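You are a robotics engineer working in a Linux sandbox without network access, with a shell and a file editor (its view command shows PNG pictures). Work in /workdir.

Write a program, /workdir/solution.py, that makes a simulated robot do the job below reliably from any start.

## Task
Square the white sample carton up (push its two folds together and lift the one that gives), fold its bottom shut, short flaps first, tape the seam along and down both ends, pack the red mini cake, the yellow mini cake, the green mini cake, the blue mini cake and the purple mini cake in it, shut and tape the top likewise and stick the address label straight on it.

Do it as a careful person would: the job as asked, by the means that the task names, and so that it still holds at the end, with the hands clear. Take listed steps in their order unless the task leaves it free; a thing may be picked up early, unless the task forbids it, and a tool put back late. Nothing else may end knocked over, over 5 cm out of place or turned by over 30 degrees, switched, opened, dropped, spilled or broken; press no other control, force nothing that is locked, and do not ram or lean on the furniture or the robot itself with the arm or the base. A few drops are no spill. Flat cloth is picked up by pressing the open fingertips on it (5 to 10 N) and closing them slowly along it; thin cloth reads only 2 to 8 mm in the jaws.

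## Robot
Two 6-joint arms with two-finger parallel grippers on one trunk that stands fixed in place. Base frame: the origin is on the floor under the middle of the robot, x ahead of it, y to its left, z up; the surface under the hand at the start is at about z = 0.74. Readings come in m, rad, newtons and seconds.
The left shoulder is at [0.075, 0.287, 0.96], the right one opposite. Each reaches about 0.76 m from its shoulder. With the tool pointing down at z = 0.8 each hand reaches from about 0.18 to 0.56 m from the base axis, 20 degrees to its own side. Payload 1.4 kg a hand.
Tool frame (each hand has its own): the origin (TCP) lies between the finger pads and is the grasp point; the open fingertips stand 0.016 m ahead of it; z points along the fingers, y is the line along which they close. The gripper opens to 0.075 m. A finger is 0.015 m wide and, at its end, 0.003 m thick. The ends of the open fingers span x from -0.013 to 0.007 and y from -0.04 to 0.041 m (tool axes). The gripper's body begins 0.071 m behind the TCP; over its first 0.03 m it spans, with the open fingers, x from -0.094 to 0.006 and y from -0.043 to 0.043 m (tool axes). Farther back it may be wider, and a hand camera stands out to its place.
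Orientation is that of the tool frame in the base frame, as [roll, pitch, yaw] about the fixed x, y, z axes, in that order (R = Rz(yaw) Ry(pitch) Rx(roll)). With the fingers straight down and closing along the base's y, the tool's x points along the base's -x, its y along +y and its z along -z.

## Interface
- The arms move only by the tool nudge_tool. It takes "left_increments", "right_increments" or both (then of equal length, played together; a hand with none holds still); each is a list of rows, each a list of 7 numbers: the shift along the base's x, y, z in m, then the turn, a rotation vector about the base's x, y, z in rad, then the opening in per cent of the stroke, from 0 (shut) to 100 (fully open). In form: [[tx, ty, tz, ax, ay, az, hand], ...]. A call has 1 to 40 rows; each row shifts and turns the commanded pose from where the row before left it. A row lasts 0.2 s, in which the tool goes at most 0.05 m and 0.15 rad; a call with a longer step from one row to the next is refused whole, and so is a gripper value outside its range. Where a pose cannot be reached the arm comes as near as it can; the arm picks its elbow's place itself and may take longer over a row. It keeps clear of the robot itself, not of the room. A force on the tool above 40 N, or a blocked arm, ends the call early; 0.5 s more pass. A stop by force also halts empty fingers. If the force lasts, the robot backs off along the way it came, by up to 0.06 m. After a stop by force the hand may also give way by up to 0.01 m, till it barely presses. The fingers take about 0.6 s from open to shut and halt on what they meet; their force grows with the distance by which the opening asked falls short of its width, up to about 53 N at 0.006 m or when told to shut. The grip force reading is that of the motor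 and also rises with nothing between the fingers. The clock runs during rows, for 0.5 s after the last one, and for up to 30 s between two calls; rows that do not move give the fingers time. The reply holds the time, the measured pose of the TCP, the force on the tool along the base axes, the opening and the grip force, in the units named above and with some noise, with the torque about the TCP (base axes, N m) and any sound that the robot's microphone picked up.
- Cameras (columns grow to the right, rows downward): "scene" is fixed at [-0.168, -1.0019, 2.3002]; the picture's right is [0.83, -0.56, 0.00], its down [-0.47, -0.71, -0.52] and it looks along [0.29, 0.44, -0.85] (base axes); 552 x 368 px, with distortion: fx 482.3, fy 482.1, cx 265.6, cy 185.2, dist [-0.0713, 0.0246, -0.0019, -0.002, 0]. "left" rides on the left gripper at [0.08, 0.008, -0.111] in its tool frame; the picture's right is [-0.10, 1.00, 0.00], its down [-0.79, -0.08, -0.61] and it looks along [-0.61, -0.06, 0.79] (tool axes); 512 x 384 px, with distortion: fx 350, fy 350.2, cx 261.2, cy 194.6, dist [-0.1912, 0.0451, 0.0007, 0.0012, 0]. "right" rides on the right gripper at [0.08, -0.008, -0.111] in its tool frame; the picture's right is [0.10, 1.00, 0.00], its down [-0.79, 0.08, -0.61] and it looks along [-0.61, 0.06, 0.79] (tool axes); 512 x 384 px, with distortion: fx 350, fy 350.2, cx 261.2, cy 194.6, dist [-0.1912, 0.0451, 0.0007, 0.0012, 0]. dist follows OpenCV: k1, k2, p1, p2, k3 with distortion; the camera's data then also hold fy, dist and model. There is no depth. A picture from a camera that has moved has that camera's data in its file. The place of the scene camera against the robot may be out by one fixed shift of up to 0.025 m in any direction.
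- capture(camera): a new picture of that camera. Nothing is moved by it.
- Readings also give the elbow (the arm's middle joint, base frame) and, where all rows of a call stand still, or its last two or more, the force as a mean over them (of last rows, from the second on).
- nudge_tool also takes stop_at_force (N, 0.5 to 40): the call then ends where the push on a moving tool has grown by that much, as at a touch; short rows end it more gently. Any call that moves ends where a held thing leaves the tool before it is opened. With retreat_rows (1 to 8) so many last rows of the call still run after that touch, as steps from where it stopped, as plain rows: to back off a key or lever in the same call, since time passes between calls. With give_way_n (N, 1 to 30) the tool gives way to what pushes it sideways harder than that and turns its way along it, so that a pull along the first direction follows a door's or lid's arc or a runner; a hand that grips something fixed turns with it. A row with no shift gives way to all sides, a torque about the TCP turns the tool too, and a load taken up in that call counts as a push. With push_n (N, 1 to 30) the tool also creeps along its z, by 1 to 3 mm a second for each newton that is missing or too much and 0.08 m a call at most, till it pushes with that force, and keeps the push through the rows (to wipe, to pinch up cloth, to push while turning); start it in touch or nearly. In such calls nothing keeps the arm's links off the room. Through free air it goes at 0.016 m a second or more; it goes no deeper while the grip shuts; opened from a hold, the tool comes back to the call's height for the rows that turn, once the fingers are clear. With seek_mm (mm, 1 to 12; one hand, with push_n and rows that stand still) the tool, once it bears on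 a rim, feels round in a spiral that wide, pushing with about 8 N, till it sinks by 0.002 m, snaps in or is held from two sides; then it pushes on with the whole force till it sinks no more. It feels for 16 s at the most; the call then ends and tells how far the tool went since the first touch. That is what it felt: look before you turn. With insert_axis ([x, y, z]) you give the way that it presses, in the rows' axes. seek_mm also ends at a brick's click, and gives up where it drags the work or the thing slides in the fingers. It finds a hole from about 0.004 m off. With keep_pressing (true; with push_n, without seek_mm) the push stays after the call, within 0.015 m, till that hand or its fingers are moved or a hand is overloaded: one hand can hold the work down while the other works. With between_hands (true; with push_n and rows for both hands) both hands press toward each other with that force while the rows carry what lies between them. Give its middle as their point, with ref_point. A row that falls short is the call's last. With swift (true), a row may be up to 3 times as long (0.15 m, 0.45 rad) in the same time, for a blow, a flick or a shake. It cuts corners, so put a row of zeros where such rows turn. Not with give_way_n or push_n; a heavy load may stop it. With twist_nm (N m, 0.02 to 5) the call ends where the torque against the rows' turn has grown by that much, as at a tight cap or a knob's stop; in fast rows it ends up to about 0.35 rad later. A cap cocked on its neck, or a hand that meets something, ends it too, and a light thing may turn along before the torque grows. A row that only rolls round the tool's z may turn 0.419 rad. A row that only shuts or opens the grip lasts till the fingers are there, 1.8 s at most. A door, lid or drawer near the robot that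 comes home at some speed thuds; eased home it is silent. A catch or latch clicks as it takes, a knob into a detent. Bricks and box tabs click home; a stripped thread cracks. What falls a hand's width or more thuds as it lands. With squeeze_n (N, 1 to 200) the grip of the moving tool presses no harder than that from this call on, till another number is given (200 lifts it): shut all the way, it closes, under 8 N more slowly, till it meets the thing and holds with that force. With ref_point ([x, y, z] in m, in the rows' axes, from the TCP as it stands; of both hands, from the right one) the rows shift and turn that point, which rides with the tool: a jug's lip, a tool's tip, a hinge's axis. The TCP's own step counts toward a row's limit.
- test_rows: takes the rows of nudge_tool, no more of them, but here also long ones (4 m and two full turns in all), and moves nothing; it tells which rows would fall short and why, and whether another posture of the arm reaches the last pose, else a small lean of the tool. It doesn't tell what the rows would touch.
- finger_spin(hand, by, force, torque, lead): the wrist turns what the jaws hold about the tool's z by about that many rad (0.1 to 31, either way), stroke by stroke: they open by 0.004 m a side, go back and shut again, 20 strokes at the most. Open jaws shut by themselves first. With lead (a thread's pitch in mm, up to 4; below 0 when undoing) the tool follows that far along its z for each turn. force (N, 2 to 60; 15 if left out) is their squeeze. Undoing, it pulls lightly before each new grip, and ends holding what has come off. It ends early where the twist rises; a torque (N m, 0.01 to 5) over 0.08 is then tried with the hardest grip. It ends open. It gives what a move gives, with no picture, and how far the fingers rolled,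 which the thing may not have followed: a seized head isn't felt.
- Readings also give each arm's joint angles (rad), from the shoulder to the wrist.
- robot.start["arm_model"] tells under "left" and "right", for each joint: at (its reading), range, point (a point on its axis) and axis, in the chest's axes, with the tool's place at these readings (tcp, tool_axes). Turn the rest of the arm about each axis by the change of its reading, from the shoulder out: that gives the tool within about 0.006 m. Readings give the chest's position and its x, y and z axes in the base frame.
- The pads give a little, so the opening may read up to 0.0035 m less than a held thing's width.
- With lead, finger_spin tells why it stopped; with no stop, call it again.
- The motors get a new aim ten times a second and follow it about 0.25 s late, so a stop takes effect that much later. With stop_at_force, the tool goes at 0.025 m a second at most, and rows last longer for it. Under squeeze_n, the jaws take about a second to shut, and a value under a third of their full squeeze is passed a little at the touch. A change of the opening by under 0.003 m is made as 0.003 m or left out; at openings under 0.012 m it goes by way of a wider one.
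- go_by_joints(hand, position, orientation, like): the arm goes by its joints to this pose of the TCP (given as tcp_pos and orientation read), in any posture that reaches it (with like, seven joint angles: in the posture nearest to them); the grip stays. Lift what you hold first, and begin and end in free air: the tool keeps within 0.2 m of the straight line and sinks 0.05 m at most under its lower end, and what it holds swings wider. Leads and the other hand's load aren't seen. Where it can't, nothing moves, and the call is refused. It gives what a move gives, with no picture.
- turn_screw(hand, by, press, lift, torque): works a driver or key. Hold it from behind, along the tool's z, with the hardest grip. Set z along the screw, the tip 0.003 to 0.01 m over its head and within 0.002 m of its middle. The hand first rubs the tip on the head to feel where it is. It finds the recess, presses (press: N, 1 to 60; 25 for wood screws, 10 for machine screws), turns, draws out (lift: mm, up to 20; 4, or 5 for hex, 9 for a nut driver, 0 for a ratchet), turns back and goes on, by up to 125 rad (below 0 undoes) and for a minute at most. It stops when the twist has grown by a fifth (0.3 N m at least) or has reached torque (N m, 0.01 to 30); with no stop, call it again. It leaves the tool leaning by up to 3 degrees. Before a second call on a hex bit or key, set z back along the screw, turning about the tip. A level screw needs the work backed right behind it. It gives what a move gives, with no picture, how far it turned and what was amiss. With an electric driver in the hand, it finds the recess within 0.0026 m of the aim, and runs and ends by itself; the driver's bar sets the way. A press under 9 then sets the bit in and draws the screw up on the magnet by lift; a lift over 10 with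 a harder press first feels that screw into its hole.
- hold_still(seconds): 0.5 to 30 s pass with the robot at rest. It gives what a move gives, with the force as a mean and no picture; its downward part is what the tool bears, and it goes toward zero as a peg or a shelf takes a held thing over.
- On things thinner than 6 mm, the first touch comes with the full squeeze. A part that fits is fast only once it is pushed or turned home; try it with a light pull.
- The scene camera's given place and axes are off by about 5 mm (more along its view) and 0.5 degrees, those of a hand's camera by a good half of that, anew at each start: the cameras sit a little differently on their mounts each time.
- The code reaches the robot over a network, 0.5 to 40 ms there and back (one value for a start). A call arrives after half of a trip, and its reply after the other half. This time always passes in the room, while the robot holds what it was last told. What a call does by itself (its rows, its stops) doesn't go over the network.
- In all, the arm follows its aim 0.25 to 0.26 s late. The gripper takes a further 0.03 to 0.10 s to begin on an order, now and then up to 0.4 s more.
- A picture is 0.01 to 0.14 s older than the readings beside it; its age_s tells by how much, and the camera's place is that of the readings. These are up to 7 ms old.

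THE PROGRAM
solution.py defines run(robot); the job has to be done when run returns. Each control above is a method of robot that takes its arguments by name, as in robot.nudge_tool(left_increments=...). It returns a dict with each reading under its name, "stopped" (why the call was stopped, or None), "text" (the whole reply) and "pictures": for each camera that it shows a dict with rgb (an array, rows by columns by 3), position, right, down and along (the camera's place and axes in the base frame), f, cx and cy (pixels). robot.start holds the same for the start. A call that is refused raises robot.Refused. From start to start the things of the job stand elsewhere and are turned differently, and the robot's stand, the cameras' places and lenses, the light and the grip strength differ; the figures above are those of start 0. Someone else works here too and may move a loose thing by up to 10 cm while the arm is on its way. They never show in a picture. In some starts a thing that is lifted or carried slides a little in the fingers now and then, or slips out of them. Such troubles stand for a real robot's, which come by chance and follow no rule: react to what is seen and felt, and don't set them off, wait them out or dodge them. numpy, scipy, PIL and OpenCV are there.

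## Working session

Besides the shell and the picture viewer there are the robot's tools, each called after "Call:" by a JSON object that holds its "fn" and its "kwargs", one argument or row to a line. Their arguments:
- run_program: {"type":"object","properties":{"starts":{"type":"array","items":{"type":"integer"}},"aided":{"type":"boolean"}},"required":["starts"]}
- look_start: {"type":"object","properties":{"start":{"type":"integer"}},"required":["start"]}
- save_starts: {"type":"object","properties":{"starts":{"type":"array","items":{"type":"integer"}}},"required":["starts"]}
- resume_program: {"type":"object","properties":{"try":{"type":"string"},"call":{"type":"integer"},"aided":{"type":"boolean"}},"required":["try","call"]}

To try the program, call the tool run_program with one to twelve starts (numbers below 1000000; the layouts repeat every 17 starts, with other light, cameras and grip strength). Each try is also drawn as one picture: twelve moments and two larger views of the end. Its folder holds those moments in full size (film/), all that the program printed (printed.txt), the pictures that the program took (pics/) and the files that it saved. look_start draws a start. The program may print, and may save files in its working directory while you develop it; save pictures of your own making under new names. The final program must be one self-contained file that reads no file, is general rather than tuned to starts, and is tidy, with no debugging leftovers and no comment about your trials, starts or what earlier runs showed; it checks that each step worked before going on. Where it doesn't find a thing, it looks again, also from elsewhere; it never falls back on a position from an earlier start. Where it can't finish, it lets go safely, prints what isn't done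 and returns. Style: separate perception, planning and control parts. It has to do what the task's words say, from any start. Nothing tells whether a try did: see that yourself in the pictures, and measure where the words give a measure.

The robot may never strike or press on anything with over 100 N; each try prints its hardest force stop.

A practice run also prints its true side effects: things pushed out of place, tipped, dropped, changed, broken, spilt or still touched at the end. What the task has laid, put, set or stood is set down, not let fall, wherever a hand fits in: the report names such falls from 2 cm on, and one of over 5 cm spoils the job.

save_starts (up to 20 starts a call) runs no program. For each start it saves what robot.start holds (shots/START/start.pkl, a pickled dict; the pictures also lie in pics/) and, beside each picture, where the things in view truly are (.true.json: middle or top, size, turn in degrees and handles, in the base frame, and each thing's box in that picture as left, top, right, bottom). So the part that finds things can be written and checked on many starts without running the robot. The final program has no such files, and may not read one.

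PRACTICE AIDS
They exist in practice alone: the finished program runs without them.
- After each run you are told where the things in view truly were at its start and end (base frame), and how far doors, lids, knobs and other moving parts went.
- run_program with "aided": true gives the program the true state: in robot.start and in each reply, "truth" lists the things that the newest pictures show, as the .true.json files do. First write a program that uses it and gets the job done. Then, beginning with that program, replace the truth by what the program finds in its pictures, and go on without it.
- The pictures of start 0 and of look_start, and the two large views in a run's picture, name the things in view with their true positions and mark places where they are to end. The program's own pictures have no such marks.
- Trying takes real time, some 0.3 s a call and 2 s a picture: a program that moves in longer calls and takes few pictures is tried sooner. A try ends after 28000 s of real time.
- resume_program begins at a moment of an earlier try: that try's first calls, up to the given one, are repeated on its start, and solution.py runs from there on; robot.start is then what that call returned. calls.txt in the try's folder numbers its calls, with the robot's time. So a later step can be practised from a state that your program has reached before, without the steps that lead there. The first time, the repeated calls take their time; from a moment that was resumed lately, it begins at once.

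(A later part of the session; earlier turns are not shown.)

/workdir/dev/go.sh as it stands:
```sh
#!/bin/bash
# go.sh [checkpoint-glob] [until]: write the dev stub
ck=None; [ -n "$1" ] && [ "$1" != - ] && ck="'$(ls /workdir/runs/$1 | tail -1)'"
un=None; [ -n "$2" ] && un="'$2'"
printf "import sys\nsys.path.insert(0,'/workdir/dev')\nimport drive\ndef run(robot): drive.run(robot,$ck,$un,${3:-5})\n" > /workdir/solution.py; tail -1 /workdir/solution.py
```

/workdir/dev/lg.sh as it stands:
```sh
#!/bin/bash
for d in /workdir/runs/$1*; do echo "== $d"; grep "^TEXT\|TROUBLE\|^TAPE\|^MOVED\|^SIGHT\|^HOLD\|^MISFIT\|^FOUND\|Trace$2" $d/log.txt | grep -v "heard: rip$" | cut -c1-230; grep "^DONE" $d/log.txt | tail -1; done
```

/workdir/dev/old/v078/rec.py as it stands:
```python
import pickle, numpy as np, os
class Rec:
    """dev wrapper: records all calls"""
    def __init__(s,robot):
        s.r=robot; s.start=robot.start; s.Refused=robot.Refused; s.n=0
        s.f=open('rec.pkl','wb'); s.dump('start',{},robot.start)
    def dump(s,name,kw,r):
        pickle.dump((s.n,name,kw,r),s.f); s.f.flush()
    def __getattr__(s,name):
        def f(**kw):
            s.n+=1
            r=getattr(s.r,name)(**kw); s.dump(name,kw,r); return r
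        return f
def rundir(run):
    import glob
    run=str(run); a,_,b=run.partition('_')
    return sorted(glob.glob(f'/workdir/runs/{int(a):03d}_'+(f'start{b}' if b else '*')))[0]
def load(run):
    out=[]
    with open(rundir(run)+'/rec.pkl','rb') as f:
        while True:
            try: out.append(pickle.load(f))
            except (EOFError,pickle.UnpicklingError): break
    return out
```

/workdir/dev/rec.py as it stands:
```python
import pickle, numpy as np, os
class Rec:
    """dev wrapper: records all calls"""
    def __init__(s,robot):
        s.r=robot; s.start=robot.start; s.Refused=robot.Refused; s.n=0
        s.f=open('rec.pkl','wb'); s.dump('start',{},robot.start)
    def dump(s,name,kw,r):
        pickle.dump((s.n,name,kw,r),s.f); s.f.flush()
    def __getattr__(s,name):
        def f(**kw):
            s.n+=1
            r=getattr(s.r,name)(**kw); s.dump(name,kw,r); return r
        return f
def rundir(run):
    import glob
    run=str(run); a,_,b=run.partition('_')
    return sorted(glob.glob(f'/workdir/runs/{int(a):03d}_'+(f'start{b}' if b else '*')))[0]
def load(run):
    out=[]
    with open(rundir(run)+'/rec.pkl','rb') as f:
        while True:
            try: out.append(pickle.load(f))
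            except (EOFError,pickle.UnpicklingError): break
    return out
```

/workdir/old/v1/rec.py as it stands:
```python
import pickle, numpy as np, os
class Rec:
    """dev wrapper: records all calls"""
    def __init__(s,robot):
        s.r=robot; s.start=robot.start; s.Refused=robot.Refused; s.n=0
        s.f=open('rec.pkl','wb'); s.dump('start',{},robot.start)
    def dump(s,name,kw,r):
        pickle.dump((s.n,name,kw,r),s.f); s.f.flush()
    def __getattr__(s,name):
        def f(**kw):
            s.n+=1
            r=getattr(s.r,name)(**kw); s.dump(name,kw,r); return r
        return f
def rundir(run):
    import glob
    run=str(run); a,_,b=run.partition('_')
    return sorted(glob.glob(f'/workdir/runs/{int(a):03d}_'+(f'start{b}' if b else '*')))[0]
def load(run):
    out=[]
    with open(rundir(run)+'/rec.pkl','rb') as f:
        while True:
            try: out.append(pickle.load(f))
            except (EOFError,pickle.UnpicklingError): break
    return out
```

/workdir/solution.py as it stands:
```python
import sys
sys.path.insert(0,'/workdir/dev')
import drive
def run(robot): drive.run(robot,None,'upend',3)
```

Call:
{"fn": "run_program", "kwargs": {
  "starts": [255,257,271,267,272,274,282,286],
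  "aided": true
}}

```text
start 255: the program ran to its end; ended at 181 s after 108 calls; force stops 0; side effects: none; picture: runs/086_start255/film.png
truly, at the start (base frame, m): white sample carton middle [0.352, -0.234, 0.742], turned -110.0 degrees; mini cake middle [0.302, 0.277, 0.76], turned -38.0 degrees; white sample carton inside top [0.311, -0.218, 0.828], turned -110.0 degrees; mini cake middle [0.262, 0.041, 0.76], turned -45.0 degrees; mini cake middle [0.376, -0.052, 0.76], turned 84.0 degrees; mini cake middle [0.437, 0.163, 0.76], turned -39.0 degrees; mini cake middle [0.333, 0.132, 0.76], turned -127.0 degrees; address label middle [0.555, -0.042, 0.815], turned -113.0 degrees; white sample carton left wall middle [0.365, -0.201, 0.749], turned to 2.0 degrees (shut 90.0, open 0.0); white sample carton left bottom flap middle [0.28, -0.17, 0.749], turned to 0.0 degrees (shut 90.0, open 0.0); white sample carton front bottom flap middle [0.264, -0.201, 0.742], turned to 0.0 degrees (shut 90.0, open 0.0); white sample carton left top flap middle [0.449, -0.232, 0.749], turned to 0.0 degrees (shut 90.0, open 0.0); white sample carton front top flap middle [0.44, -0.267, 0.742], turned to 0.0 degrees (shut 90.0, open 0.0); white sample carton back wall middle [0.293, -0.393, 0.752], turned to 178.0 degrees (shut 90.0, open 0.0); label feeder middle [0.579, -0.052, 0.777], turned -113.0 degrees; white sample carton back bottom flap middle [0.205, -0.36, 0.752], turned to 0.0 degrees (shut 90.0, open 0.0)
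truly, at the end (base frame, m): white sample carton middle [0.33, -0.198, 0.876], turned -75.0 degrees; mini cake middle [0.302, 0.277, 0.76], turned -38.0 degrees; white sample carton inside top [0.413, -0.175, 0.921], turned -75.0 degrees; mini cake middle [0.262, 0.041, 0.76], turned -45.0 degrees; mini cake middle [0.247, 0.123, 0.76], turned 9.0 degrees; mini cake middle [0.333, 0.132, 0.76], turned -127.0 degrees; address label middle [0.555, -0.042, 0.815], turned -113.0 degrees; white sample carton left bottom flap middle [0.385, -0.082, 0.966], turned to 0.0 degrees (shut 90.0, open 0.0); white sample carton left wall middle [0.385, -0.082, 0.876], turned to 73.5 degrees (shut 90.0, open 0.0); white sample carton front bottom flap middle [0.33, -0.198, 0.97], turned to -0.1 degrees (shut 90.0, open 0.0); white sample carton right bottom flap middle [0.448, -0.318, 0.966], turned to -1.3 degrees (shut 90.0, open 0.0); white sample carton back bottom flap middle [0.496, -0.202, 0.97], turned to 9.8 degrees (shut 90.0, open 0.0); white sample carton left top flap middle [0.385, -0.082, 0.787], turned to 0.0 degrees (shut 90.0, open 0.0); white sample carton right wall middle [0.448, -0.317, 0.876], turned to 73.5 degrees (shut 90.0, open 0.0); white sample carton back wall middle [0.503, -0.2, 0.876], turned to 106.5 degrees (shut 90.0, open 0.0); white sample carton front top flap middle [0.331, -0.198, 0.783], turned to 1.3 degrees (shut 90.0, open 0.0)
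truly, parts that move: white sample carton left wall turns from 90 (shut) to 0 (open) degrees: 2 at the start, 2 to 135 on the way, 73.5 at the end; white sample carton left bottom flap turns from 90 (shut) to 0 (open) degrees: 0 at the start, 0 to 0 on the way, 0 at the end; white sample carton front bottom flap turns from 90 (shut) to 0 (open) degrees: 0 at the start, -0.1 to 0 on the way, -0.1 at the end; white sample carton left top flap turns from 90 (shut) to 0 (open) degrees: 0 at the start, 0 to 0 on the way, 0 at the end; white sample carton front top flap turns from 90 (shut) to 0 (open) degrees: 0 at the start, 0 to 1.3 on the way, 1.3 at the end; white sample carton back wall turns from 90 (shut) to 0 (open) degrees: 178 at the start, 45 to 178 on the way, 106.5 at the end; white sample carton back bottom flap turns from 90 (shut) to 0 (open) degrees: 0 at the start, -19.1 to 26.8 on the way, 9.8 at the end; white sample carton right wall turns from 90 (shut) to 0 (open) degrees: 2 at the start, 2 to 135 on the way, 73.5 at the end
reached bottom

start 257: the program ran to its end; ended at 198 s after 116 calls; force stops 0; side effects: none; picture: runs/086_start257/film.png
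truly, at the start (base frame, m): white sample carton middle [0.429, -0.158, 0.742], turned -62.0 degrees; mini cake middle [0.357, 0.211, 0.76], turned 75.0 degrees; white sample carton inside top [0.389, -0.179, 0.828], turned -62.0 degrees; mini cake middle [0.449, 0.257, 0.76], turned 110.0 degrees; mini cake middle [0.302, 0.042, 0.76], turned 172.0 degrees; mini cake middle [0.493, 0.066, 0.76], turned 116.0 degrees; mini cake middle [0.385, 0.06, 0.76], turned -89.0 degrees; address label middle [0.599, 0.064, 0.815], turned -105.0 degrees; white sample carton left bottom flap middle [0.333, -0.169, 0.749], turned to 0.0 degrees (shut 90.0, open 0.0); white sample carton left wall middle [0.412, -0.127, 0.749], turned to 2.0 degrees (shut 90.0, open 0.0); white sample carton front bottom flap middle [0.346, -0.202, 0.742], turned to 0.0 degrees (shut 90.0, open 0.0); white sample carton left top flap middle [0.492, -0.085, 0.749], turned to 0.0 degrees (shut 90.0, open 0.0); white sample carton front top flap middle [0.512, -0.114, 0.742], turned to 0.0 degrees (shut 90.0, open 0.0); white sample carton back bottom flap middle [0.425, -0.352, 0.752], turned to 0.0 degrees (shut 90.0, open 0.0); white sample carton back wall middle [0.508, -0.308, 0.752], turned to 178.0 degrees (shut 90.0, open 0.0); white sample carton back top flap middle [0.591, -0.264, 0.752], turned to 0.0 degrees (shut 90.0, open 0.0)
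truly, at the end (base frame, m): white sample carton middle [0.325, -0.223, 0.876], turned -69.0 degrees; mini cake middle [0.357, 0.211, 0.76], turned 75.0 degrees; white sample carton inside top [0.406, -0.192, 0.921], turned -69.0 degrees; mini cake middle [0.449, 0.257, 0.76], turned 110.0 degrees; mini cake middle [0.295, 0.099, 0.76], turned 52.0 degrees; mini cake middle [0.493, 0.066, 0.76], turned 116.0 degrees; mini cake middle [0.385, 0.06, 0.76], turned -89.0 degrees; address label middle [0.599, 0.064, 0.815], turned -105.0 degrees; white sample carton left bottom flap middle [0.368, -0.096, 0.966], turned to 0.0 degrees (shut 90.0, open 0.0); white sample carton front bottom flap middle [0.325, -0.223, 0.97], turned to 0.1 degrees (shut 90.0, open 0.0); white sample carton left wall middle [0.368, -0.096, 0.876], turned to 77.7 degrees (shut 90.0, open 0.0); white sample carton right bottom flap middle [0.453, -0.325, 0.966], turned to -1.4 degrees (shut 90.0, open 0.0); white sample carton back bottom flap middle [0.492, -0.198, 0.97], turned to 5.8 degrees (shut 90.0, open 0.0); white sample carton right wall middle [0.453, -0.324, 0.876], turned to 77.7 degrees (shut 90.0, open 0.0); white sample carton left top flap middle [0.368, -0.096, 0.787], turned to 0.0 degrees (shut 90.0, open 0.0); white sample carton back wall middle [0.496, -0.196, 0.876], turned to 102.3 degrees (shut 90.0, open 0.0)
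truly, parts that move: white sample carton left bottom flap turns from 90 (shut) to 0 (open) degrees: 0 at the start, 0 to 0 on the way, 0 at the end; white sample carton left wall turns from 90 (shut) to 0 (open) degrees: 2 at the start, 2 to 135 on the way, 77.7 at the end; white sample carton front bottom flap turns from 90 (shut) to 0 (open) degrees: 0 at the start, 0 to 0.1 on the way, 0.1 at the end; white sample carton left top flap turns from 90 (shut) to 0 (open) degrees: 0 at the start, 0 to 0 on the way, 0 at the end; white sample carton front top flap turns from 90 (shut) to 0 (open) degrees: 0 at the start, 0 to 1.3 on the way, 1.3 at the end; white sample carton back bottom flap turns from 90 (shut) to 0 (open) degrees: 0 at the start, -18.3 to 20.5 on the way, 5.8 at the end; white sample carton back wall turns from 90 (shut) to 0 (open) degrees: 178 at the start, 45 to 178 on the way, 102.3 at the end; white sample carton back top flap turns from 90 (shut) to 0 (open) degrees: 0 at the start, 0 to 4.9 on the way, 0.5 at the end
reached bottom

start 271: the program ran to its end; ended at 250 s after 135 calls; force stops 0; side effects: none; picture: runs/086_start271/film.png
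truly, at the start (base frame, m): white sample carton middle [0.49, -0.29, 0.742], turned -87.0 degrees; mini cake middle [0.456, 0.11, 0.76], turned -114.0 degrees; white sample carton inside top [0.446, -0.292, 0.828], turned -87.0 degrees; mini cake middle [0.398, -0.107, 0.76], turned -101.0 degrees; mini cake middle [0.483, 0.245, 0.76], turned -121.0 degrees; mini cake middle [0.393, 0.022, 0.76], turned -87.0 degrees; mini cake middle [0.512, -0.111, 0.76], turned 98.0 degrees; address label middle [0.589, 0.03, 0.815], turned -69.0 degrees; white sample carton left bottom flap middle [0.398, -0.26, 0.749], turned to 0.0 degrees (shut 90.0, open 0.0); white sample carton front bottom flap middle [0.396, -0.295, 0.742], turned to 0.0 degrees (shut 90.0, open 0.0); white sample carton left wall middle [0.488, -0.255, 0.749], turned to 2.0 degrees (shut 90.0, open 0.0); white sample carton back bottom flap middle [0.407, -0.465, 0.752], turned to 0.0 degrees (shut 90.0, open 0.0); white sample carton left top flap middle [0.578, -0.249, 0.749], turned to 0.0 degrees (shut 90.0, open 0.0); white sample carton front top flap middle [0.584, -0.284, 0.742], turned to 0.0 degrees (shut 90.0, open 0.0); white sample carton back wall middle [0.5, -0.459, 0.752], turned to 178.0 degrees (shut 90.0, open 0.0); white sample carton back top flap middle [0.594, -0.454, 0.752], turned to 0.0 degrees (shut 90.0, open 0.0)
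truly, at the end (base frame, m): white sample carton middle [0.348, -0.244, 0.876], turned -65.0 degrees; mini cake middle [0.456, 0.11, 0.76], turned -114.0 degrees; white sample carton inside top [0.427, -0.207, 0.921], turned -65.0 degrees; mini cake middle [0.468, 0.001, 0.76], turned 47.0 degrees; mini cake middle [0.483, 0.245, 0.76], turned -121.0 degrees; mini cake middle [0.393, 0.022, 0.76], turned -87.0 degrees; mini cake middle [0.396, 0.175, 0.76], turned 157.0 degrees; address label middle [0.589, 0.03, 0.815], turned -69.0 degrees; white sample carton left bottom flap middle [0.378, -0.105, 0.966], turned to 0.9 degrees (shut 90.0, open 0.0); white sample carton front bottom flap middle [0.348, -0.244, 0.97], turned to -0.0 degrees (shut 90.0, open 0.0); white sample carton left wall middle [0.378, -0.105, 0.876], turned to 84.4 degrees (shut 90.0, open 0.0); white sample carton right bottom flap middle [0.482, -0.325, 0.966], turned to -0.0 degrees (shut 90.0, open 0.0); white sample carton left top flap middle [0.378, -0.105, 0.787], turned to 0.0 degrees (shut 90.0, open 0.0); white sample carton back bottom flap middle [0.508, -0.187, 0.97], turned to 4.9 degrees (shut 90.0, open 0.0); white sample carton back wall middle [0.512, -0.185, 0.876], turned to 95.6 degrees (shut 90.0, open 0.0); white sample carton right wall middle [0.482, -0.325, 0.876], turned to 84.4 degrees (shut 90.0, open 0.0)
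truly, parts that move: white sample carton left bottom flap turns from 90 (shut) to 0 (open) degrees: 0 at the start, 0 to 1 on the way, 0.9 at the end; white sample carton front bottom flap turns from 90 (shut) to 0 (open) degrees: 0 at the start, 0 to 0 on the way, -0 at the end; white sample carton left wall turns from 90 (shut) to 0 (open) degrees: 2 at the start, 2 to 135 on the way, 84.4 at the end; white sample carton back bottom flap turns from 90 (shut) to 0 (open) degrees: 0 at the start, -10.3 to 18.4 on the way, 4.9 at the end; white sample carton left top flap turns from 90 (shut) to 0 (open) degrees: 0 at the start, 0 to 0 on the way, 0 at the end; white sample carton front top flap turns from 90 (shut) to 0 (open) degrees: 0 at the start, 0 to 0 on the way, 0 at the end; white sample carton back wall turns from 90 (shut) to 0 (open) degrees: 178 at the start, 45 to 178 on the way, 95.6 at the end; white sample carton back top flap turns from 90 (shut) to 0 (open) degrees: 0 at the start, -0.8 to 3 on the way, -0.7 at the end
reached bottom

start 267: the program ran to its end; ended at 250 s after 148 calls; force stops 0; side effects: none; picture: runs/086_start267/film.png
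truly, at the start (base frame, m): white sample carton middle [0.446, -0.323, 0.742], turned -95.0 degrees; mini cake middle [0.437, 0.052, 0.76], turned 58.0 degrees; white sample carton inside top [0.402, -0.319, 0.828], turned -95.0 degrees; mini cake middle [0.365, -0.042, 0.76], turned -45.0 degrees; mini cake middle [0.357, -0.129, 0.76], turned -105.0 degrees; mini cake middle [0.522, 0.063, 0.76], turned 106.0 degrees; mini cake middle [0.452, -0.155, 0.76], turned -154.0 degrees; address label middle [0.603, -0.071, 0.815], turned -95.0 degrees; white sample carton left bottom flap middle [0.359, -0.281, 0.749], turned to 0.0 degrees (shut 90.0, open 0.0); white sample carton front bottom flap middle [0.352, -0.315, 0.742], turned to 0.0 degrees (shut 90.0, open 0.0); white sample carton left wall middle [0.449, -0.288, 0.749], turned to 2.0 degrees (shut 90.0, open 0.0); white sample carton left top flap middle [0.539, -0.296, 0.749], turned to 0.0 degrees (shut 90.0, open 0.0); white sample carton back bottom flap middle [0.338, -0.485, 0.752], turned to 0.0 degrees (shut 90.0, open 0.0); white sample carton front top flap middle [0.539, -0.331, 0.742], turned to 0.0 degrees (shut 90.0, open 0.0); white sample carton back wall middle [0.432, -0.492, 0.752], turned to 178.0 degrees (shut 90.0, open 0.0); white sample carton back top flap middle [0.525, -0.5, 0.752], turned to 0.0 degrees (shut 90.0, open 0.0)
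truly, at the end (base frame, m): white sample carton middle [0.314, -0.235, 0.876], turned -70.0 degrees; mini cake middle [0.437, 0.052, 0.76], turned 58.0 degrees; white sample carton inside top [0.395, -0.205, 0.921], turned -70.0 degrees; mini cake middle [0.369, 0.095, 0.76], turned -135.0 degrees; mini cake middle [0.471, 0.123, 0.76], turned 119.0 degrees; mini cake middle [0.522, 0.063, 0.76], turned 106.0 degrees; mini cake middle [0.396, 0.17, 0.76], turned 146.0 degrees; address label middle [0.603, -0.071, 0.815], turned -95.0 degrees; white sample carton left bottom flap middle [0.358, -0.105, 0.966], turned to 0.0 degrees (shut 90.0, open 0.0); white sample carton front bottom flap middle [0.314, -0.235, 0.97], turned to 0.1 degrees (shut 90.0, open 0.0); white sample carton left wall middle [0.358, -0.105, 0.876], turned to 79.7 degrees (shut 90.0, open 0.0); white sample carton right bottom flap middle [0.44, -0.335, 0.966], turned to -1.0 degrees (shut 90.0, open 0.0); white sample carton back bottom flap middle [0.482, -0.206, 0.97], turned to 3.9 degrees (shut 90.0, open 0.0); white sample carton right wall middle [0.44, -0.335, 0.876], turned to 79.7 degrees (shut 90.0, open 0.0); white sample carton left top flap middle [0.358, -0.105, 0.787], turned to 0.0 degrees (shut 90.0, open 0.0); white sample carton back wall middle [0.485, -0.205, 0.876], turned to 100.3 degrees (shut 90.0, open 0.0)
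truly, parts that move: white sample carton left bottom flap turns from 90 (shut) to 0 (open) degrees: 0 at the start, 0 to 0.1 on the way, 0 at the end; white sample carton front bottom flap turns from 90 (shut) to 0 (open) degrees: 0 at the start, 0 to 0.1 on the way, 0.1 at the end; white sample carton left wall turns from 90 (shut) to 0 (open) degrees: 2 at the start, 2 to 135 on the way, 79.7 at the end; white sample carton left top flap turns from 90 (shut) to 0 (open) degrees: 0 at the start, 0 to 0 on the way, 0 at the end; white sample carton back bottom flap turns from 90 (shut) to 0 (open) degrees: 0 at the start, -17.3 to 18.1 on the way, 3.9 at the end; white sample carton front top flap turns from 90 (shut) to 0 (open) degrees: 0 at the start, 0 to 0 on the way, 0 at the end; white sample carton back wall turns from 90 (shut) to 0 (open) degrees: 178 at the start, 45 to 178 on the way, 100.3 at the end; white sample carton back top flap turns from 90 (shut) to 0 (open) degrees: 0 at the start, 0 to 4.3 on the way, 0.6 at the end
reached bottom

start 272: the program ran to its end; ended at 223 s after 132 calls; force stops 0; side effects: none; picture: runs/086_start272/film.png
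truly, at the start (base frame, m): white sample carton middle [0.352, -0.234, 0.742], turned -110.0 degrees; mini cake middle [0.302, 0.277, 0.76], turned -38.0 degrees; white sample carton inside top [0.311, -0.218, 0.828], turned -110.0 degrees; mini cake middle [0.262, 0.041, 0.76], turned -45.0 degrees; mini cake middle [0.376, -0.052, 0.76], turned 84.0 degrees; mini cake middle [0.437, 0.163, 0.76], turned -39.0 degrees; mini cake middle [0.333, 0.132, 0.76], turned -127.0 degrees; address label middle [0.555, -0.042, 0.815], turned -113.0 degrees; white sample carton left bottom flap middle [0.28, -0.17, 0.749], turned to 0.0 degrees (shut 90.0, open 0.0); white sample carton left wall middle [0.365, -0.201, 0.749], turned to 2.0 degrees (shut 90.0, open 0.0); white sample carton front bottom flap middle [0.264, -0.201, 0.742], turned to 0.0 degrees (shut 90.0, open 0.0); white sample carton left top flap middle [0.449, -0.232, 0.749], turned to 0.0 degrees (shut 90.0, open 0.0); white sample carton front top flap middle [0.44, -0.267, 0.742], turned to 0.0 degrees (shut 90.0, open 0.0); white sample carton back bottom flap middle [0.205, -0.36, 0.752], turned to 0.0 degrees (shut 90.0, open 0.0); label feeder middle [0.579, -0.052, 0.777], turned -113.0 degrees; white sample carton back wall middle [0.293, -0.393, 0.752], turned to 178.0 degrees (shut 90.0, open 0.0)
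truly, at the end (base frame, m): white sample carton middle [0.327, -0.213, 0.876], turned -72.0 degrees; mini cake middle [0.302, 0.277, 0.76], turned -38.0 degrees; white sample carton inside top [0.41, -0.186, 0.921], turned -72.0 degrees; mini cake middle [0.494, 0.093, 0.76], turned -75.0 degrees; mini cake middle [0.247, 0.121, 0.76], turned 10.0 degrees; mini cake middle [0.437, 0.163, 0.76], turned -39.0 degrees; mini cake middle [0.333, 0.132, 0.76], turned -127.0 degrees; address label middle [0.555, -0.042, 0.815], turned -113.0 degrees; white sample carton left bottom flap middle [0.377, -0.091, 0.966], turned to 0.0 degrees (shut 90.0, open 0.0); white sample carton front bottom flap middle [0.327, -0.213, 0.97], turned to -0.0 degrees (shut 90.0, open 0.0); white sample carton left wall middle [0.377, -0.091, 0.876], turned to 75.6 degrees (shut 90.0, open 0.0); white sample carton right bottom flap middle [0.451, -0.324, 0.966], turned to -1.2 degrees (shut 90.0, open 0.0); white sample carton back bottom flap middle [0.496, -0.203, 0.97], turned to 6.3 degrees (shut 90.0, open 0.0); white sample carton left top flap middle [0.377, -0.091, 0.787], turned to 0.0 degrees (shut 90.0, open 0.0); white sample carton right wall middle [0.451, -0.323, 0.876], turned to 75.6 degrees (shut 90.0, open 0.0); white sample carton back wall middle [0.5, -0.201, 0.876], turned to 104.4 degrees (shut 90.0, open 0.0)
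truly, parts that move: white sample carton left bottom flap turns from 90 (shut) to 0 (open) degrees: 0 at the start, 0 to 0 on the way, 0 at the end; white sample carton left wall turns from 90 (shut) to 0 (open) degrees: 2 at the start, 2 to 135 on the way, 75.6 at the end; white sample carton front bottom flap turns from 90 (shut) to 0 (open) degrees: 0 at the start, 0 to 0 on the way, -0 at the end; white sample carton left top flap turns from 90 (shut) to 0 (open) degrees: 0 at the start, 0 to 0 on the way, 0 at the end; white sample carton front top flap turns from 90 (shut) to 0 (open) degrees: 0 at the start, 0 to 0 on the way, 0 at the end; white sample carton back bottom flap turns from 90 (shut) to 0 (open) degrees: 0 at the start, -13.5 to 21.5 on the way, 6.3 at the end; white sample carton back wall turns from 90 (shut) to 0 (open) degrees: 178 at the start, 45 to 178 on the way, 104.4 at the end; white sample carton back top flap turns from 90 (shut) to 0 (open) degrees: 0 at the start, 0 to 4.6 on the way, 0.9 at the end
reached bottom

start 274: the program ran to its end; ended at 230 s after 141 calls; force stops 0; side effects: none; picture: runs/086_start274/film.png
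truly, at the start (base frame, m): white sample carton middle [0.429, -0.158, 0.742], turned -62.0 degrees; mini cake middle [0.357, 0.211, 0.76], turned 75.0 degrees; white sample carton inside top [0.389, -0.179, 0.828], turned -62.0 degrees; mini cake middle [0.449, 0.257, 0.76], turned 110.0 degrees; mini cake middle [0.302, 0.042, 0.76], turned 172.0 degrees; mini cake middle [0.493, 0.066, 0.76], turned 116.0 degrees; mini cake middle [0.385, 0.06, 0.76], turned -89.0 degrees; address label middle [0.599, 0.064, 0.815], turned -105.0 degrees; white sample carton left bottom flap middle [0.333, -0.169, 0.749], turned to 0.0 degrees (shut 90.0, open 0.0); white sample carton front bottom flap middle [0.346, -0.202, 0.742], turned to 0.0 degrees (shut 90.0, open 0.0); white sample carton left wall middle [0.412, -0.127, 0.749], turned to 2.0 degrees (shut 90.0, open 0.0); white sample carton left top flap middle [0.492, -0.085, 0.749], turned to 0.0 degrees (shut 90.0, open 0.0); white sample carton front top flap middle [0.512, -0.114, 0.742], turned to 0.0 degrees (shut 90.0, open 0.0); white sample carton back bottom flap middle [0.425, -0.352, 0.752], turned to 0.0 degrees (shut 90.0, open 0.0); white sample carton back wall middle [0.508, -0.308, 0.752], turned to 178.0 degrees (shut 90.0, open 0.0); white sample carton right bottom flap middle [0.445, -0.381, 0.745], turned to -0.0 degrees (shut 90.0, open 0.0)
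truly, at the end (base frame, m): white sample carton middle [0.332, -0.215, 0.876], turned -71.0 degrees; mini cake middle [0.357, 0.211, 0.76], turned 75.0 degrees; white sample carton inside top [0.414, -0.186, 0.921], turned -71.0 degrees; mini cake middle [0.296, 0.101, 0.76], turned 67.0 degrees; mini cake middle [0.596, -0.076, 0.76], turned -134.0 degrees; address label middle [0.599, 0.064, 0.815], turned -105.0 degrees; white sample carton left bottom flap middle [0.379, -0.091, 0.966], turned to 0.0 degrees (shut 90.0, open 0.0); white sample carton front bottom flap middle [0.332, -0.215, 0.97], turned to 0.2 degrees (shut 90.0, open 0.0); white sample carton left wall middle [0.379, -0.091, 0.876], turned to 76.4 degrees (shut 90.0, open 0.0); white sample carton right bottom flap middle [0.458, -0.322, 0.966], turned to -1.3 degrees (shut 90.0, open 0.0); white sample carton back bottom flap middle [0.5, -0.199, 0.97], turned to 6.5 degrees (shut 90.0, open 0.0); white sample carton right wall middle [0.458, -0.321, 0.876], turned to 76.4 degrees (shut 90.0, open 0.0); white sample carton left top flap middle [0.379, -0.091, 0.787], turned to 0.0 degrees (shut 90.0, open 0.0); white sample carton back wall middle [0.505, -0.197, 0.876], turned to 103.6 degrees (shut 90.0, open 0.0); white sample carton front top flap middle [0.333, -0.214, 0.783], turned to 2.0 degrees (shut 90.0, open 0.0); white sample carton right top flap middle [0.458, -0.321, 0.787], turned to -0.0 degrees (shut 90.0, open 0.0)
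truly, parts that move: white sample carton left bottom flap turns from 90 (shut) to 0 (open) degrees: 0 at the start, 0 to 0 on the way, 0 at the end; white sample carton front bottom flap turns from 90 (shut) to 0 (open) degrees: 0 at the start, 0 to 0.2 on the way, 0.2 at the end; white sample carton left wall turns from 90 (shut) to 0 (open) degrees: 2 at the start, 2 to 135 on the way, 76.4 at the end; white sample carton left top flap turns from 90 (shut) to 0 (open) degrees: 0 at the start, 0 to 0 on the way, 0 at the end; white sample carton front top flap turns from 90 (shut) to 0 (open) degrees: 0 at the start, 0 to 2 on the way, 2 at the end; white sample carton back bottom flap turns from 90 (shut) to 0 (open) degrees: 0 at the start, -18.9 to 21.8 on the way, 6.5 at the end; white sample carton back wall turns from 90 (shut) to 0 (open) degrees: 178 at the start, 45 to 178 on the way, 103.6 at the end; white sample carton right bottom flap turns from 90 (shut) to 0 (open) degrees: -0 at the start, -2.9 to -0 on the way, -1.3 at the end
reached bottom

start 282: the program ran to its end; ended at 207 s after 119 calls; force stops 0; side effects: none; picture: runs/086_start282/film.png
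truly, at the start (base frame, m): white sample carton middle [0.434, -0.293, 0.742], turned -46.0 degrees; mini cake middle [0.266, 0.2, 0.76], turned 76.0 degrees; white sample carton inside top [0.402, -0.324, 0.828], turned -46.0 degrees; mini cake middle [0.264, 0.007, 0.76], turned 45.0 degrees; mini cake middle [0.364, -0.081, 0.76], turned -24.0 degrees; mini cake middle [0.468, 0.163, 0.76], turned 174.0 degrees; mini cake middle [0.428, 0.062, 0.76], turned -34.0 degrees; address label middle [0.558, 0.041, 0.815], turned -101.0 degrees; white sample carton left wall middle [0.409, -0.268, 0.749], turned to 2.0 degrees (shut 90.0, open 0.0); white sample carton left top flap middle [0.474, -0.206, 0.749], turned to 0.0 degrees (shut 90.0, open 0.0); white sample carton left bottom flap middle [0.345, -0.331, 0.749], turned to 0.0 degrees (shut 90.0, open 0.0); white sample carton front top flap middle [0.501, -0.228, 0.742], turned to 0.0 degrees (shut 90.0, open 0.0); white sample carton front bottom flap middle [0.366, -0.359, 0.742], turned to 0.0 degrees (shut 90.0, open 0.0); white sample carton back wall middle [0.552, -0.415, 0.752], turned to 178.0 degrees (shut 90.0, open 0.0); label feeder middle [0.584, 0.036, 0.777], turned -101.0 degrees; white sample carton back top flap middle [0.619, -0.35, 0.752], turned to 0.0 degrees (shut 90.0, open 0.0)
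truly, at the end (base frame, m): white sample carton middle [0.34, -0.251, 0.876], turned -67.0 degrees; mini cake middle [0.266, 0.2, 0.76], turned 76.0 degrees; white sample carton inside top [0.42, -0.218, 0.921], turned -67.0 degrees; mini cake middle [0.264, 0.007, 0.76], turned 45.0 degrees; mini cake middle [0.349, 0.002, 0.76], turned 157.0 degrees; mini cake middle [0.468, 0.163, 0.76], turned 174.0 degrees; mini cake middle [0.428, 0.062, 0.76], turned -34.0 degrees; address label middle [0.558, 0.041, 0.815], turned -101.0 degrees; white sample carton left bottom flap middle [0.374, -0.106, 0.966], turned to -0.1 degrees (shut 90.0, open 0.0); white sample carton front bottom flap middle [0.34, -0.251, 0.97], turned to -0.0 degrees (shut 90.0, open 0.0); white sample carton left wall middle [0.374, -0.106, 0.876], turned to 89.2 degrees (shut 90.0, open 0.0); white sample carton right bottom flap middle [0.468, -0.331, 0.966], turned to -0.0 degrees (shut 90.0, open 0.0); white sample carton left top flap middle [0.374, -0.106, 0.787], turned to 0.0 degrees (shut 90.0, open 0.0); white sample carton back bottom flap middle [0.5, -0.187, 0.97], turned to 1.8 degrees (shut 90.0, open 0.0); white sample carton right wall middle [0.468, -0.331, 0.876], turned to 89.2 degrees (shut 90.0, open 0.0); white sample carton back wall middle [0.501, -0.186, 0.876], turned to 90.8 degrees (shut 90.0, open 0.0)
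truly, parts that move: white sample carton left wall turns from 90 (shut) to 0 (open) degrees: 2 at the start, 2 to 135 on the way, 89.2 at the end; white sample carton left top flap turns from 90 (shut) to 0 (open) degrees: 0 at the start, 0 to 0 on the way, 0 at the end; white sample carton left bottom flap turns from 90 (shut) to 0 (open) degrees: 0 at the start, -0.1 to 0 on the way, -0.1 at the end; white sample carton front top flap turns from 90 (shut) to 0 (open) degrees: 0 at the start, 0 to 0 on the way, 0 at the end; white sample carton front bottom flap turns from 90 (shut) to 0 (open) degrees: 0 at the start, 0 to 0 on the way, -0 at the end; white sample carton back wall turns from 90 (shut) to 0 (open) degrees: 178 at the start, 45 to 178 on the way, 90.8 at the end; white sample carton back top flap turns from 90 (shut) to 0 (open) degrees: 0 at the start, -0.7 to 2.2 on the way, -0.7 at the end; white sample carton back bottom flap turns from 90 (shut) to 0 (open) degrees: 0 at the start, -15.3 to 15 on the way, 1.8 at the end
reached bottom

start 286: the program ran to its end; ended at 209 s after 128 calls; force stops 0; side effects: none; picture: runs/086_start286/film.png
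truly, at the start (base frame, m): white sample carton middle [0.502, -0.12, 0.742], turned -71.0 degrees; mini cake middle [0.448, 0.067, 0.76], turned 42.0 degrees; white sample carton inside top [0.46, -0.134, 0.828], turned -71.0 degrees; mini cake middle [0.576, 0.317, 0.76], turned 179.0 degrees; mini cake middle [0.388, 0.172, 0.76], turned -175.0 degrees; mini cake middle [0.41, 0.265, 0.76], turned 33.0 degrees; mini cake middle [0.536, 0.11, 0.76], turned -46.0 degrees; address label middle [0.689, 0.163, 0.815], turned -47.0 degrees; white sample carton left bottom flap middle [0.406, -0.116, 0.749], turned to 0.0 degrees (shut 90.0, open 0.0); white sample carton front bottom flap middle [0.413, -0.15, 0.742], turned to 0.0 degrees (shut 90.0, open 0.0); white sample carton left wall middle [0.491, -0.087, 0.749], turned to 2.0 degrees (shut 90.0, open 0.0); white sample carton left top flap middle [0.576, -0.058, 0.749], turned to 0.0 degrees (shut 90.0, open 0.0); white sample carton back bottom flap middle [0.468, -0.311, 0.752], turned to 0.0 degrees (shut 90.0, open 0.0); white sample carton front top flap middle [0.591, -0.09, 0.742], turned to 0.0 degrees (shut 90.0, open 0.0); label feeder middle [0.708, 0.181, 0.777], turned -47.0 degrees; white sample carton right bottom flap middle [0.483, -0.343, 0.745], turned to -0.0 degrees (shut 90.0, open 0.0)
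truly, at the end (base frame, m): white sample carton middle [0.334, -0.23, 0.876], turned -70.0 degrees; mini cake middle [0.448, 0.067, 0.76], turned 42.0 degrees; white sample carton inside top [0.416, -0.201, 0.921], turned -70.0 degrees; mini cake middle [0.576, 0.317, 0.76], turned 179.0 degrees; mini cake middle [0.388, 0.172, 0.76], turned -175.0 degrees; mini cake middle [0.41, 0.265, 0.76], turned 33.0 degrees; mini cake middle [0.536, 0.11, 0.76], turned -46.0 degrees; address label middle [0.689, 0.163, 0.815], turned -47.0 degrees; white sample carton left bottom flap middle [0.38, -0.1, 0.966], turned to 0.0 degrees (shut 90.0, open 0.0); white sample carton front bottom flap middle [0.334, -0.23, 0.97], turned to -0.0 degrees (shut 90.0, open 0.0); white sample carton left wall middle [0.38, -0.1, 0.876], turned to 79.9 degrees (shut 90.0, open 0.0); white sample carton right bottom flap middle [0.461, -0.331, 0.966], turned to -1.4 degrees (shut 90.0, open 0.0); white sample carton back bottom flap middle [0.501, -0.202, 0.97], turned to 6.6 degrees (shut 90.0, open 0.0); white sample carton left top flap middle [0.38, -0.101, 0.787], turned to 0.5 degrees (shut 90.0, open 0.0); white sample carton right wall middle [0.461, -0.33, 0.876], turned to 79.9 degrees (shut 90.0, open 0.0); white sample carton back wall middle [0.506, -0.2, 0.876], turned to 100.1 degrees (shut 90.0, open 0.0)
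truly, parts that move: white sample carton left bottom flap turns from 90 (shut) to 0 (open) degrees: 0 at the start, 0 to 0 on the way, 0 at the end; white sample carton front bottom flap turns from 90 (shut) to 0 (open) degrees: 0 at the start, 0 to 0 on the way, -0 at the end; white sample carton left wall turns from 90 (shut) to 0 (open) degrees: 2 at the start, 2 to 135 on the way, 79.9 at the end; white sample carton left top flap turns from 90 (shut) to 0 (open) degrees: 0 at the start, 0 to 0.5 on the way, 0.5 at the end; white sample carton back bottom flap turns from 90 (shut) to 0 (open) degrees: 0 at the start, -12.5 to 22.9 on the way, 6.6 at the end; white sample carton front top flap turns from 90 (shut) to 0 (open) degrees: 0 at the start, 0 to 0 on the way, 0 at the end; white sample carton right bottom flap turns from 90 (shut) to 0 (open) degrees: -0 at the start, -1.7 to -0 on the way, -1.4 at the end; white sample carton back wall turns from 90 (shut) to 0 (open) degrees: 178 at the start, 45 to 178 on the way, 100.1 at the end
reached bottom
```

```bash
cd /workdir/dev; export OMP_NUM_THREADS=1 OPENBLAS_NUM_THREADS=1; ./lg.sh 086 | grep -v FOUND; ./py btab.py 86_255 86_257 86_271 86_267 86_272 86_274 86_282 86_286; grep -h "^SEE.*\(lean_over\|stand_up\)" /workdir/runs/086*/log.txt | cut -c1-170
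```

```text
== /workdir/runs/086_start255
MISFIT 0.36
DONE 108 upend t=181 real=431 cpu=57
== /workdir/runs/086_start257
MISFIT 0.30
DONE 116 upend t=198 real=463 cpu=65
== /workdir/runs/086_start267
MISFIT 0.36
DONE 148 upend t=250 real=534 cpu=64
== /workdir/runs/086_start271
MISFIT 0.32
DONE 135 upend t=250 real=521 cpu=58
== /workdir/runs/086_start272
MISFIT 0.31
DONE 132 upend t=223 real=480 cpu=64
== /workdir/runs/086_start274
MISFIT 0.34
DONE 141 upend t=230 real=483 cpu=63
== /workdir/runs/086_start282
MISFIT 0.33
DONE 119 upend t=207 real=455 cpu=64
== /workdir/runs/086_start286
MISFIT 0.32
DONE 128 upend t=209 real=479 cpu=66
86_255 79 felt -3.3 -1.5 | -124,-1/288,7.5 -124,-1/288,9.0 -120,1/285,10.3 -117,3/280,10.6 -117,3/281,11.4 -117,3/280,24.7(7) -119,2/256,95.9(33)
86_257 88 felt -0.0 -0.8 | -122,-1/289,4.4 -122,-1/289,7.9 -117,1/286,9.0 -114,3/282,11.4(3) -114,3/281,13.8(4) -114,3/280,34.1(10) -116,2/251,105.5(38)
86_271 106 felt -2.1 -2.3 | -120,-1/289,7.3 -120,-1/289,8.1 -115,1/286,11.8(3) -110,3/283,9.2 -110,3/284,10.1 -110,3/283,22.6(6) -113,3/260,92.1(32)
86_267 118 felt -2.5 -4.3 | -124,-0/286,7.3 -124,-0/286,8.3 -119,2/283,9.8 -116,3/279,12.7(3) -116,4/279,14.7(4) -116,4/279,25.3(7) -118,2/252,102.0(35)
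86_272 104 felt -2.8 -3.5 | -130,-1/281,3.7 -130,-1/282,8.4 -128,1/278,11.4 -124,3/275,12.4 -124,3/276,12.5 -123,3/276,22.9(6) -123,2/254,96.3(33)
86_274 112 felt -0.7 -1.1 | -129,-1/281,2.9 -129,-1/282,8.1 -126,1/278,10.8 -123,3/274,13.8(3) -123,3/274,16.1(4) -123,3/273,26.4(8) -124,2/247,101.0(35)
86_282 90 felt -2.8 -1.7 | -120,-1/292,7.4 -120,-1/292,8.7 -114,1/288,10.9 -109,3/283,13.8(4) -109,3/283,20.4(6) -108,3/281,37.5(12) -112,3/249,110.7(39)
86_286 99 felt 0.2 -1.5 | -124,-1/289,3.4 -124,-1/289,8.1 -117,2/286,8.1 -114,3/281,9.4 -114,3/281,14.5(4) -114,3/280,32.6(10) -117,2/250,106.8(38)
SEE 97 lean_over at [ 0.357 -0.158  0.828] yaw -81.9 z[-0.99 -0.14  0.  ] shear -1.3 LRNF 0 0 0 0 / 0 0 0 0 off 1 3 0.4 like 0.99 ERR 1 2 0.3 z-0 sh-0.4 fl 0 0 0 0
SEE 108 stand_up at [ 0.418 -0.196  0.877] yaw -74.6 z[ 0. -0.  1.] shear 16.0 LRNF -2 -4 0 12 / 0 0 0 0 off -12 24 -4.6 like 0.95 ERR 1 3 0.2 z0 sh-0.5 fl -2 -3 0 2
SEE 105 lean_over at [ 0.39  -0.147  0.828] yaw -86.2 z[-1.   -0.07  0.  ] shear -1.3 LRNF 0 0 0 0 / 0 0 0 0 off -2 7 -0.4 like 0.98 ERR -1 -1 0.2 z-0 sh-0.4 fl 0 0 0 0
SEE 116 stand_up at [ 0.409 -0.212  0.877] yaw -69.6 z[ 0. -0.  1.] shear 12.0 LRNF -2 0 0 6 / 0 0 0 0 off -31 8 0.4 like 0.95 ERR -2 -2 -0.3 z0 sh-0.3 fl -2 1 -0 0
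SEE 137 lean_over at [ 0.388 -0.169  0.828] yaw -88.1 z[-1.   -0.03  0.  ] shear -1.3 LRNF 2 0 2 0 / 0 0 0 0 off 4 5 0.0 like 0.98 ERR 4 2 0.7 z-0 sh-0.5 fl 2 0 2 -0
SEE 148 stand_up at [ 0.406 -0.218  0.877] yaw -68.5 z[ 0. -0.  1.] shear 12.0 LRNF -2 0 -2 6 / 0 0 0 0 off -34 2 1.5 like 0.94 ERR 7 2 1.7 z0 sh1.7 fl -2 1 -2 2
SEE 124 lean_over at [ 0.405 -0.253  0.828] yaw -96.9 z[-0.99  0.12  0.  ] shear -1.3 LRNF 0 0 -2 0 / 0 0 0 0 off 2 0 0.4 like 0.98 ERR 0 -4 0.2 z-0 sh-0.4 fl 0 0 -2 -0
SEE 135 stand_up at [ 0.43  -0.215  0.877] yaw -63.9 z[0. 0. 1.] shear 6.7 LRNF 4 0 -2 6 / 0 0 0 0 off -20 5 6.1 like 0.96 ERR -0 -0 0.8 z0 sh1.1 fl 3 0 -2 1
SEE 121 lean_over at [ 0.358 -0.148  0.828] yaw -79.2 z[-0.98 -0.19  0.  ] shear -1.3 LRNF 0 0 0 2 / 0 0 0 0 off 5 1 0.4 like 0.99 ERR 3 1 0.1 z-0 sh-0.4 fl 0 0 0 2
SEE 132 stand_up at [ 0.416 -0.204  0.877] yaw -72.3 z[ 0. -0.  1.] shear 13.3 LRNF -4 -2 0 10 / 0 0 0 0 off -14 16 -2.3 like 0.93 ERR 2 3 -0.2 z0 sh-1.1 fl -4 -1 0 4
SEE 129 lean_over at [ 0.385 -0.141  0.829] yaw -80.5 z[-0.99 -0.17  0.  ] shear 0.0 LRNF 0 0 0 0 / 0 0 0 0 off 0 4 0.0 like 0.99 ERR -2 1 0.1 z-0 sh1.0 fl 0 0 0 0
SEE 141 stand_up at [ 0.418 -0.208  0.877] yaw -70.0 z[ 0. -0.  1.] shear 16.0 LRNF -2 0 0 10 / 0 0 0 0 off -22 12 0.0 like 0.96 ERR -1 -2 0.9 z0 sh2.4 fl -2 1 -0 4
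SEE 108 lean_over at [ 0.391 -0.256  0.828] yaw -100.0 z[-0.98  0.17  0.  ] shear -1.3 LRNF 2 0 0 0 / 0 0 0 0 off -3 1 -0.8 like 0.98 ERR -5 -3 -0.1 z-0 sh-0.4 fl 2 0 0 0
SEE 119 stand_up at [ 0.421 -0.222  0.877] yaw -65.8 z[ 0. -0.  1.] shear 2.7 LRNF -2 2 -4 4 / 0 0 0 0 off -19 -2 4.2 like 0.95 ERR 0 -4 1.5 z0 sh1.9 fl -2 2 -4 2
SEE 117 lean_over at [ 0.444 -0.149  0.828] yaw -88.9 z[-1.   -0.02  0.  ] shear -1.3 LRNF 0 0 -6 0 / 0 0 0 0 off -2 2 -0.8 like 0.99 ERR 1 0 -0.4 z-0 sh-0.2 fl 0 0 -6 -0
SEE 128 stand_up at [ 0.425 -0.217  0.877] yaw -71.1 z[ 0. -0.  1.] shear 10.7 LRNF 0 8 -4 10 / 0 0 0 0 off -25 3 -1.1 like 0.96 ERR 5 -2 -0.6 z0 sh0.6 fl 0 9 -4 3
```

```bash
cd /workdir/dev; ./go.sh - "" 6; free -m
```

```text
def run(robot): drive.run(robot,None,None,6)
               total        used        free      shared  buff/cache   available
Mem:            3984         380        3300          13         544        3604
Swap:              0           0           0
```

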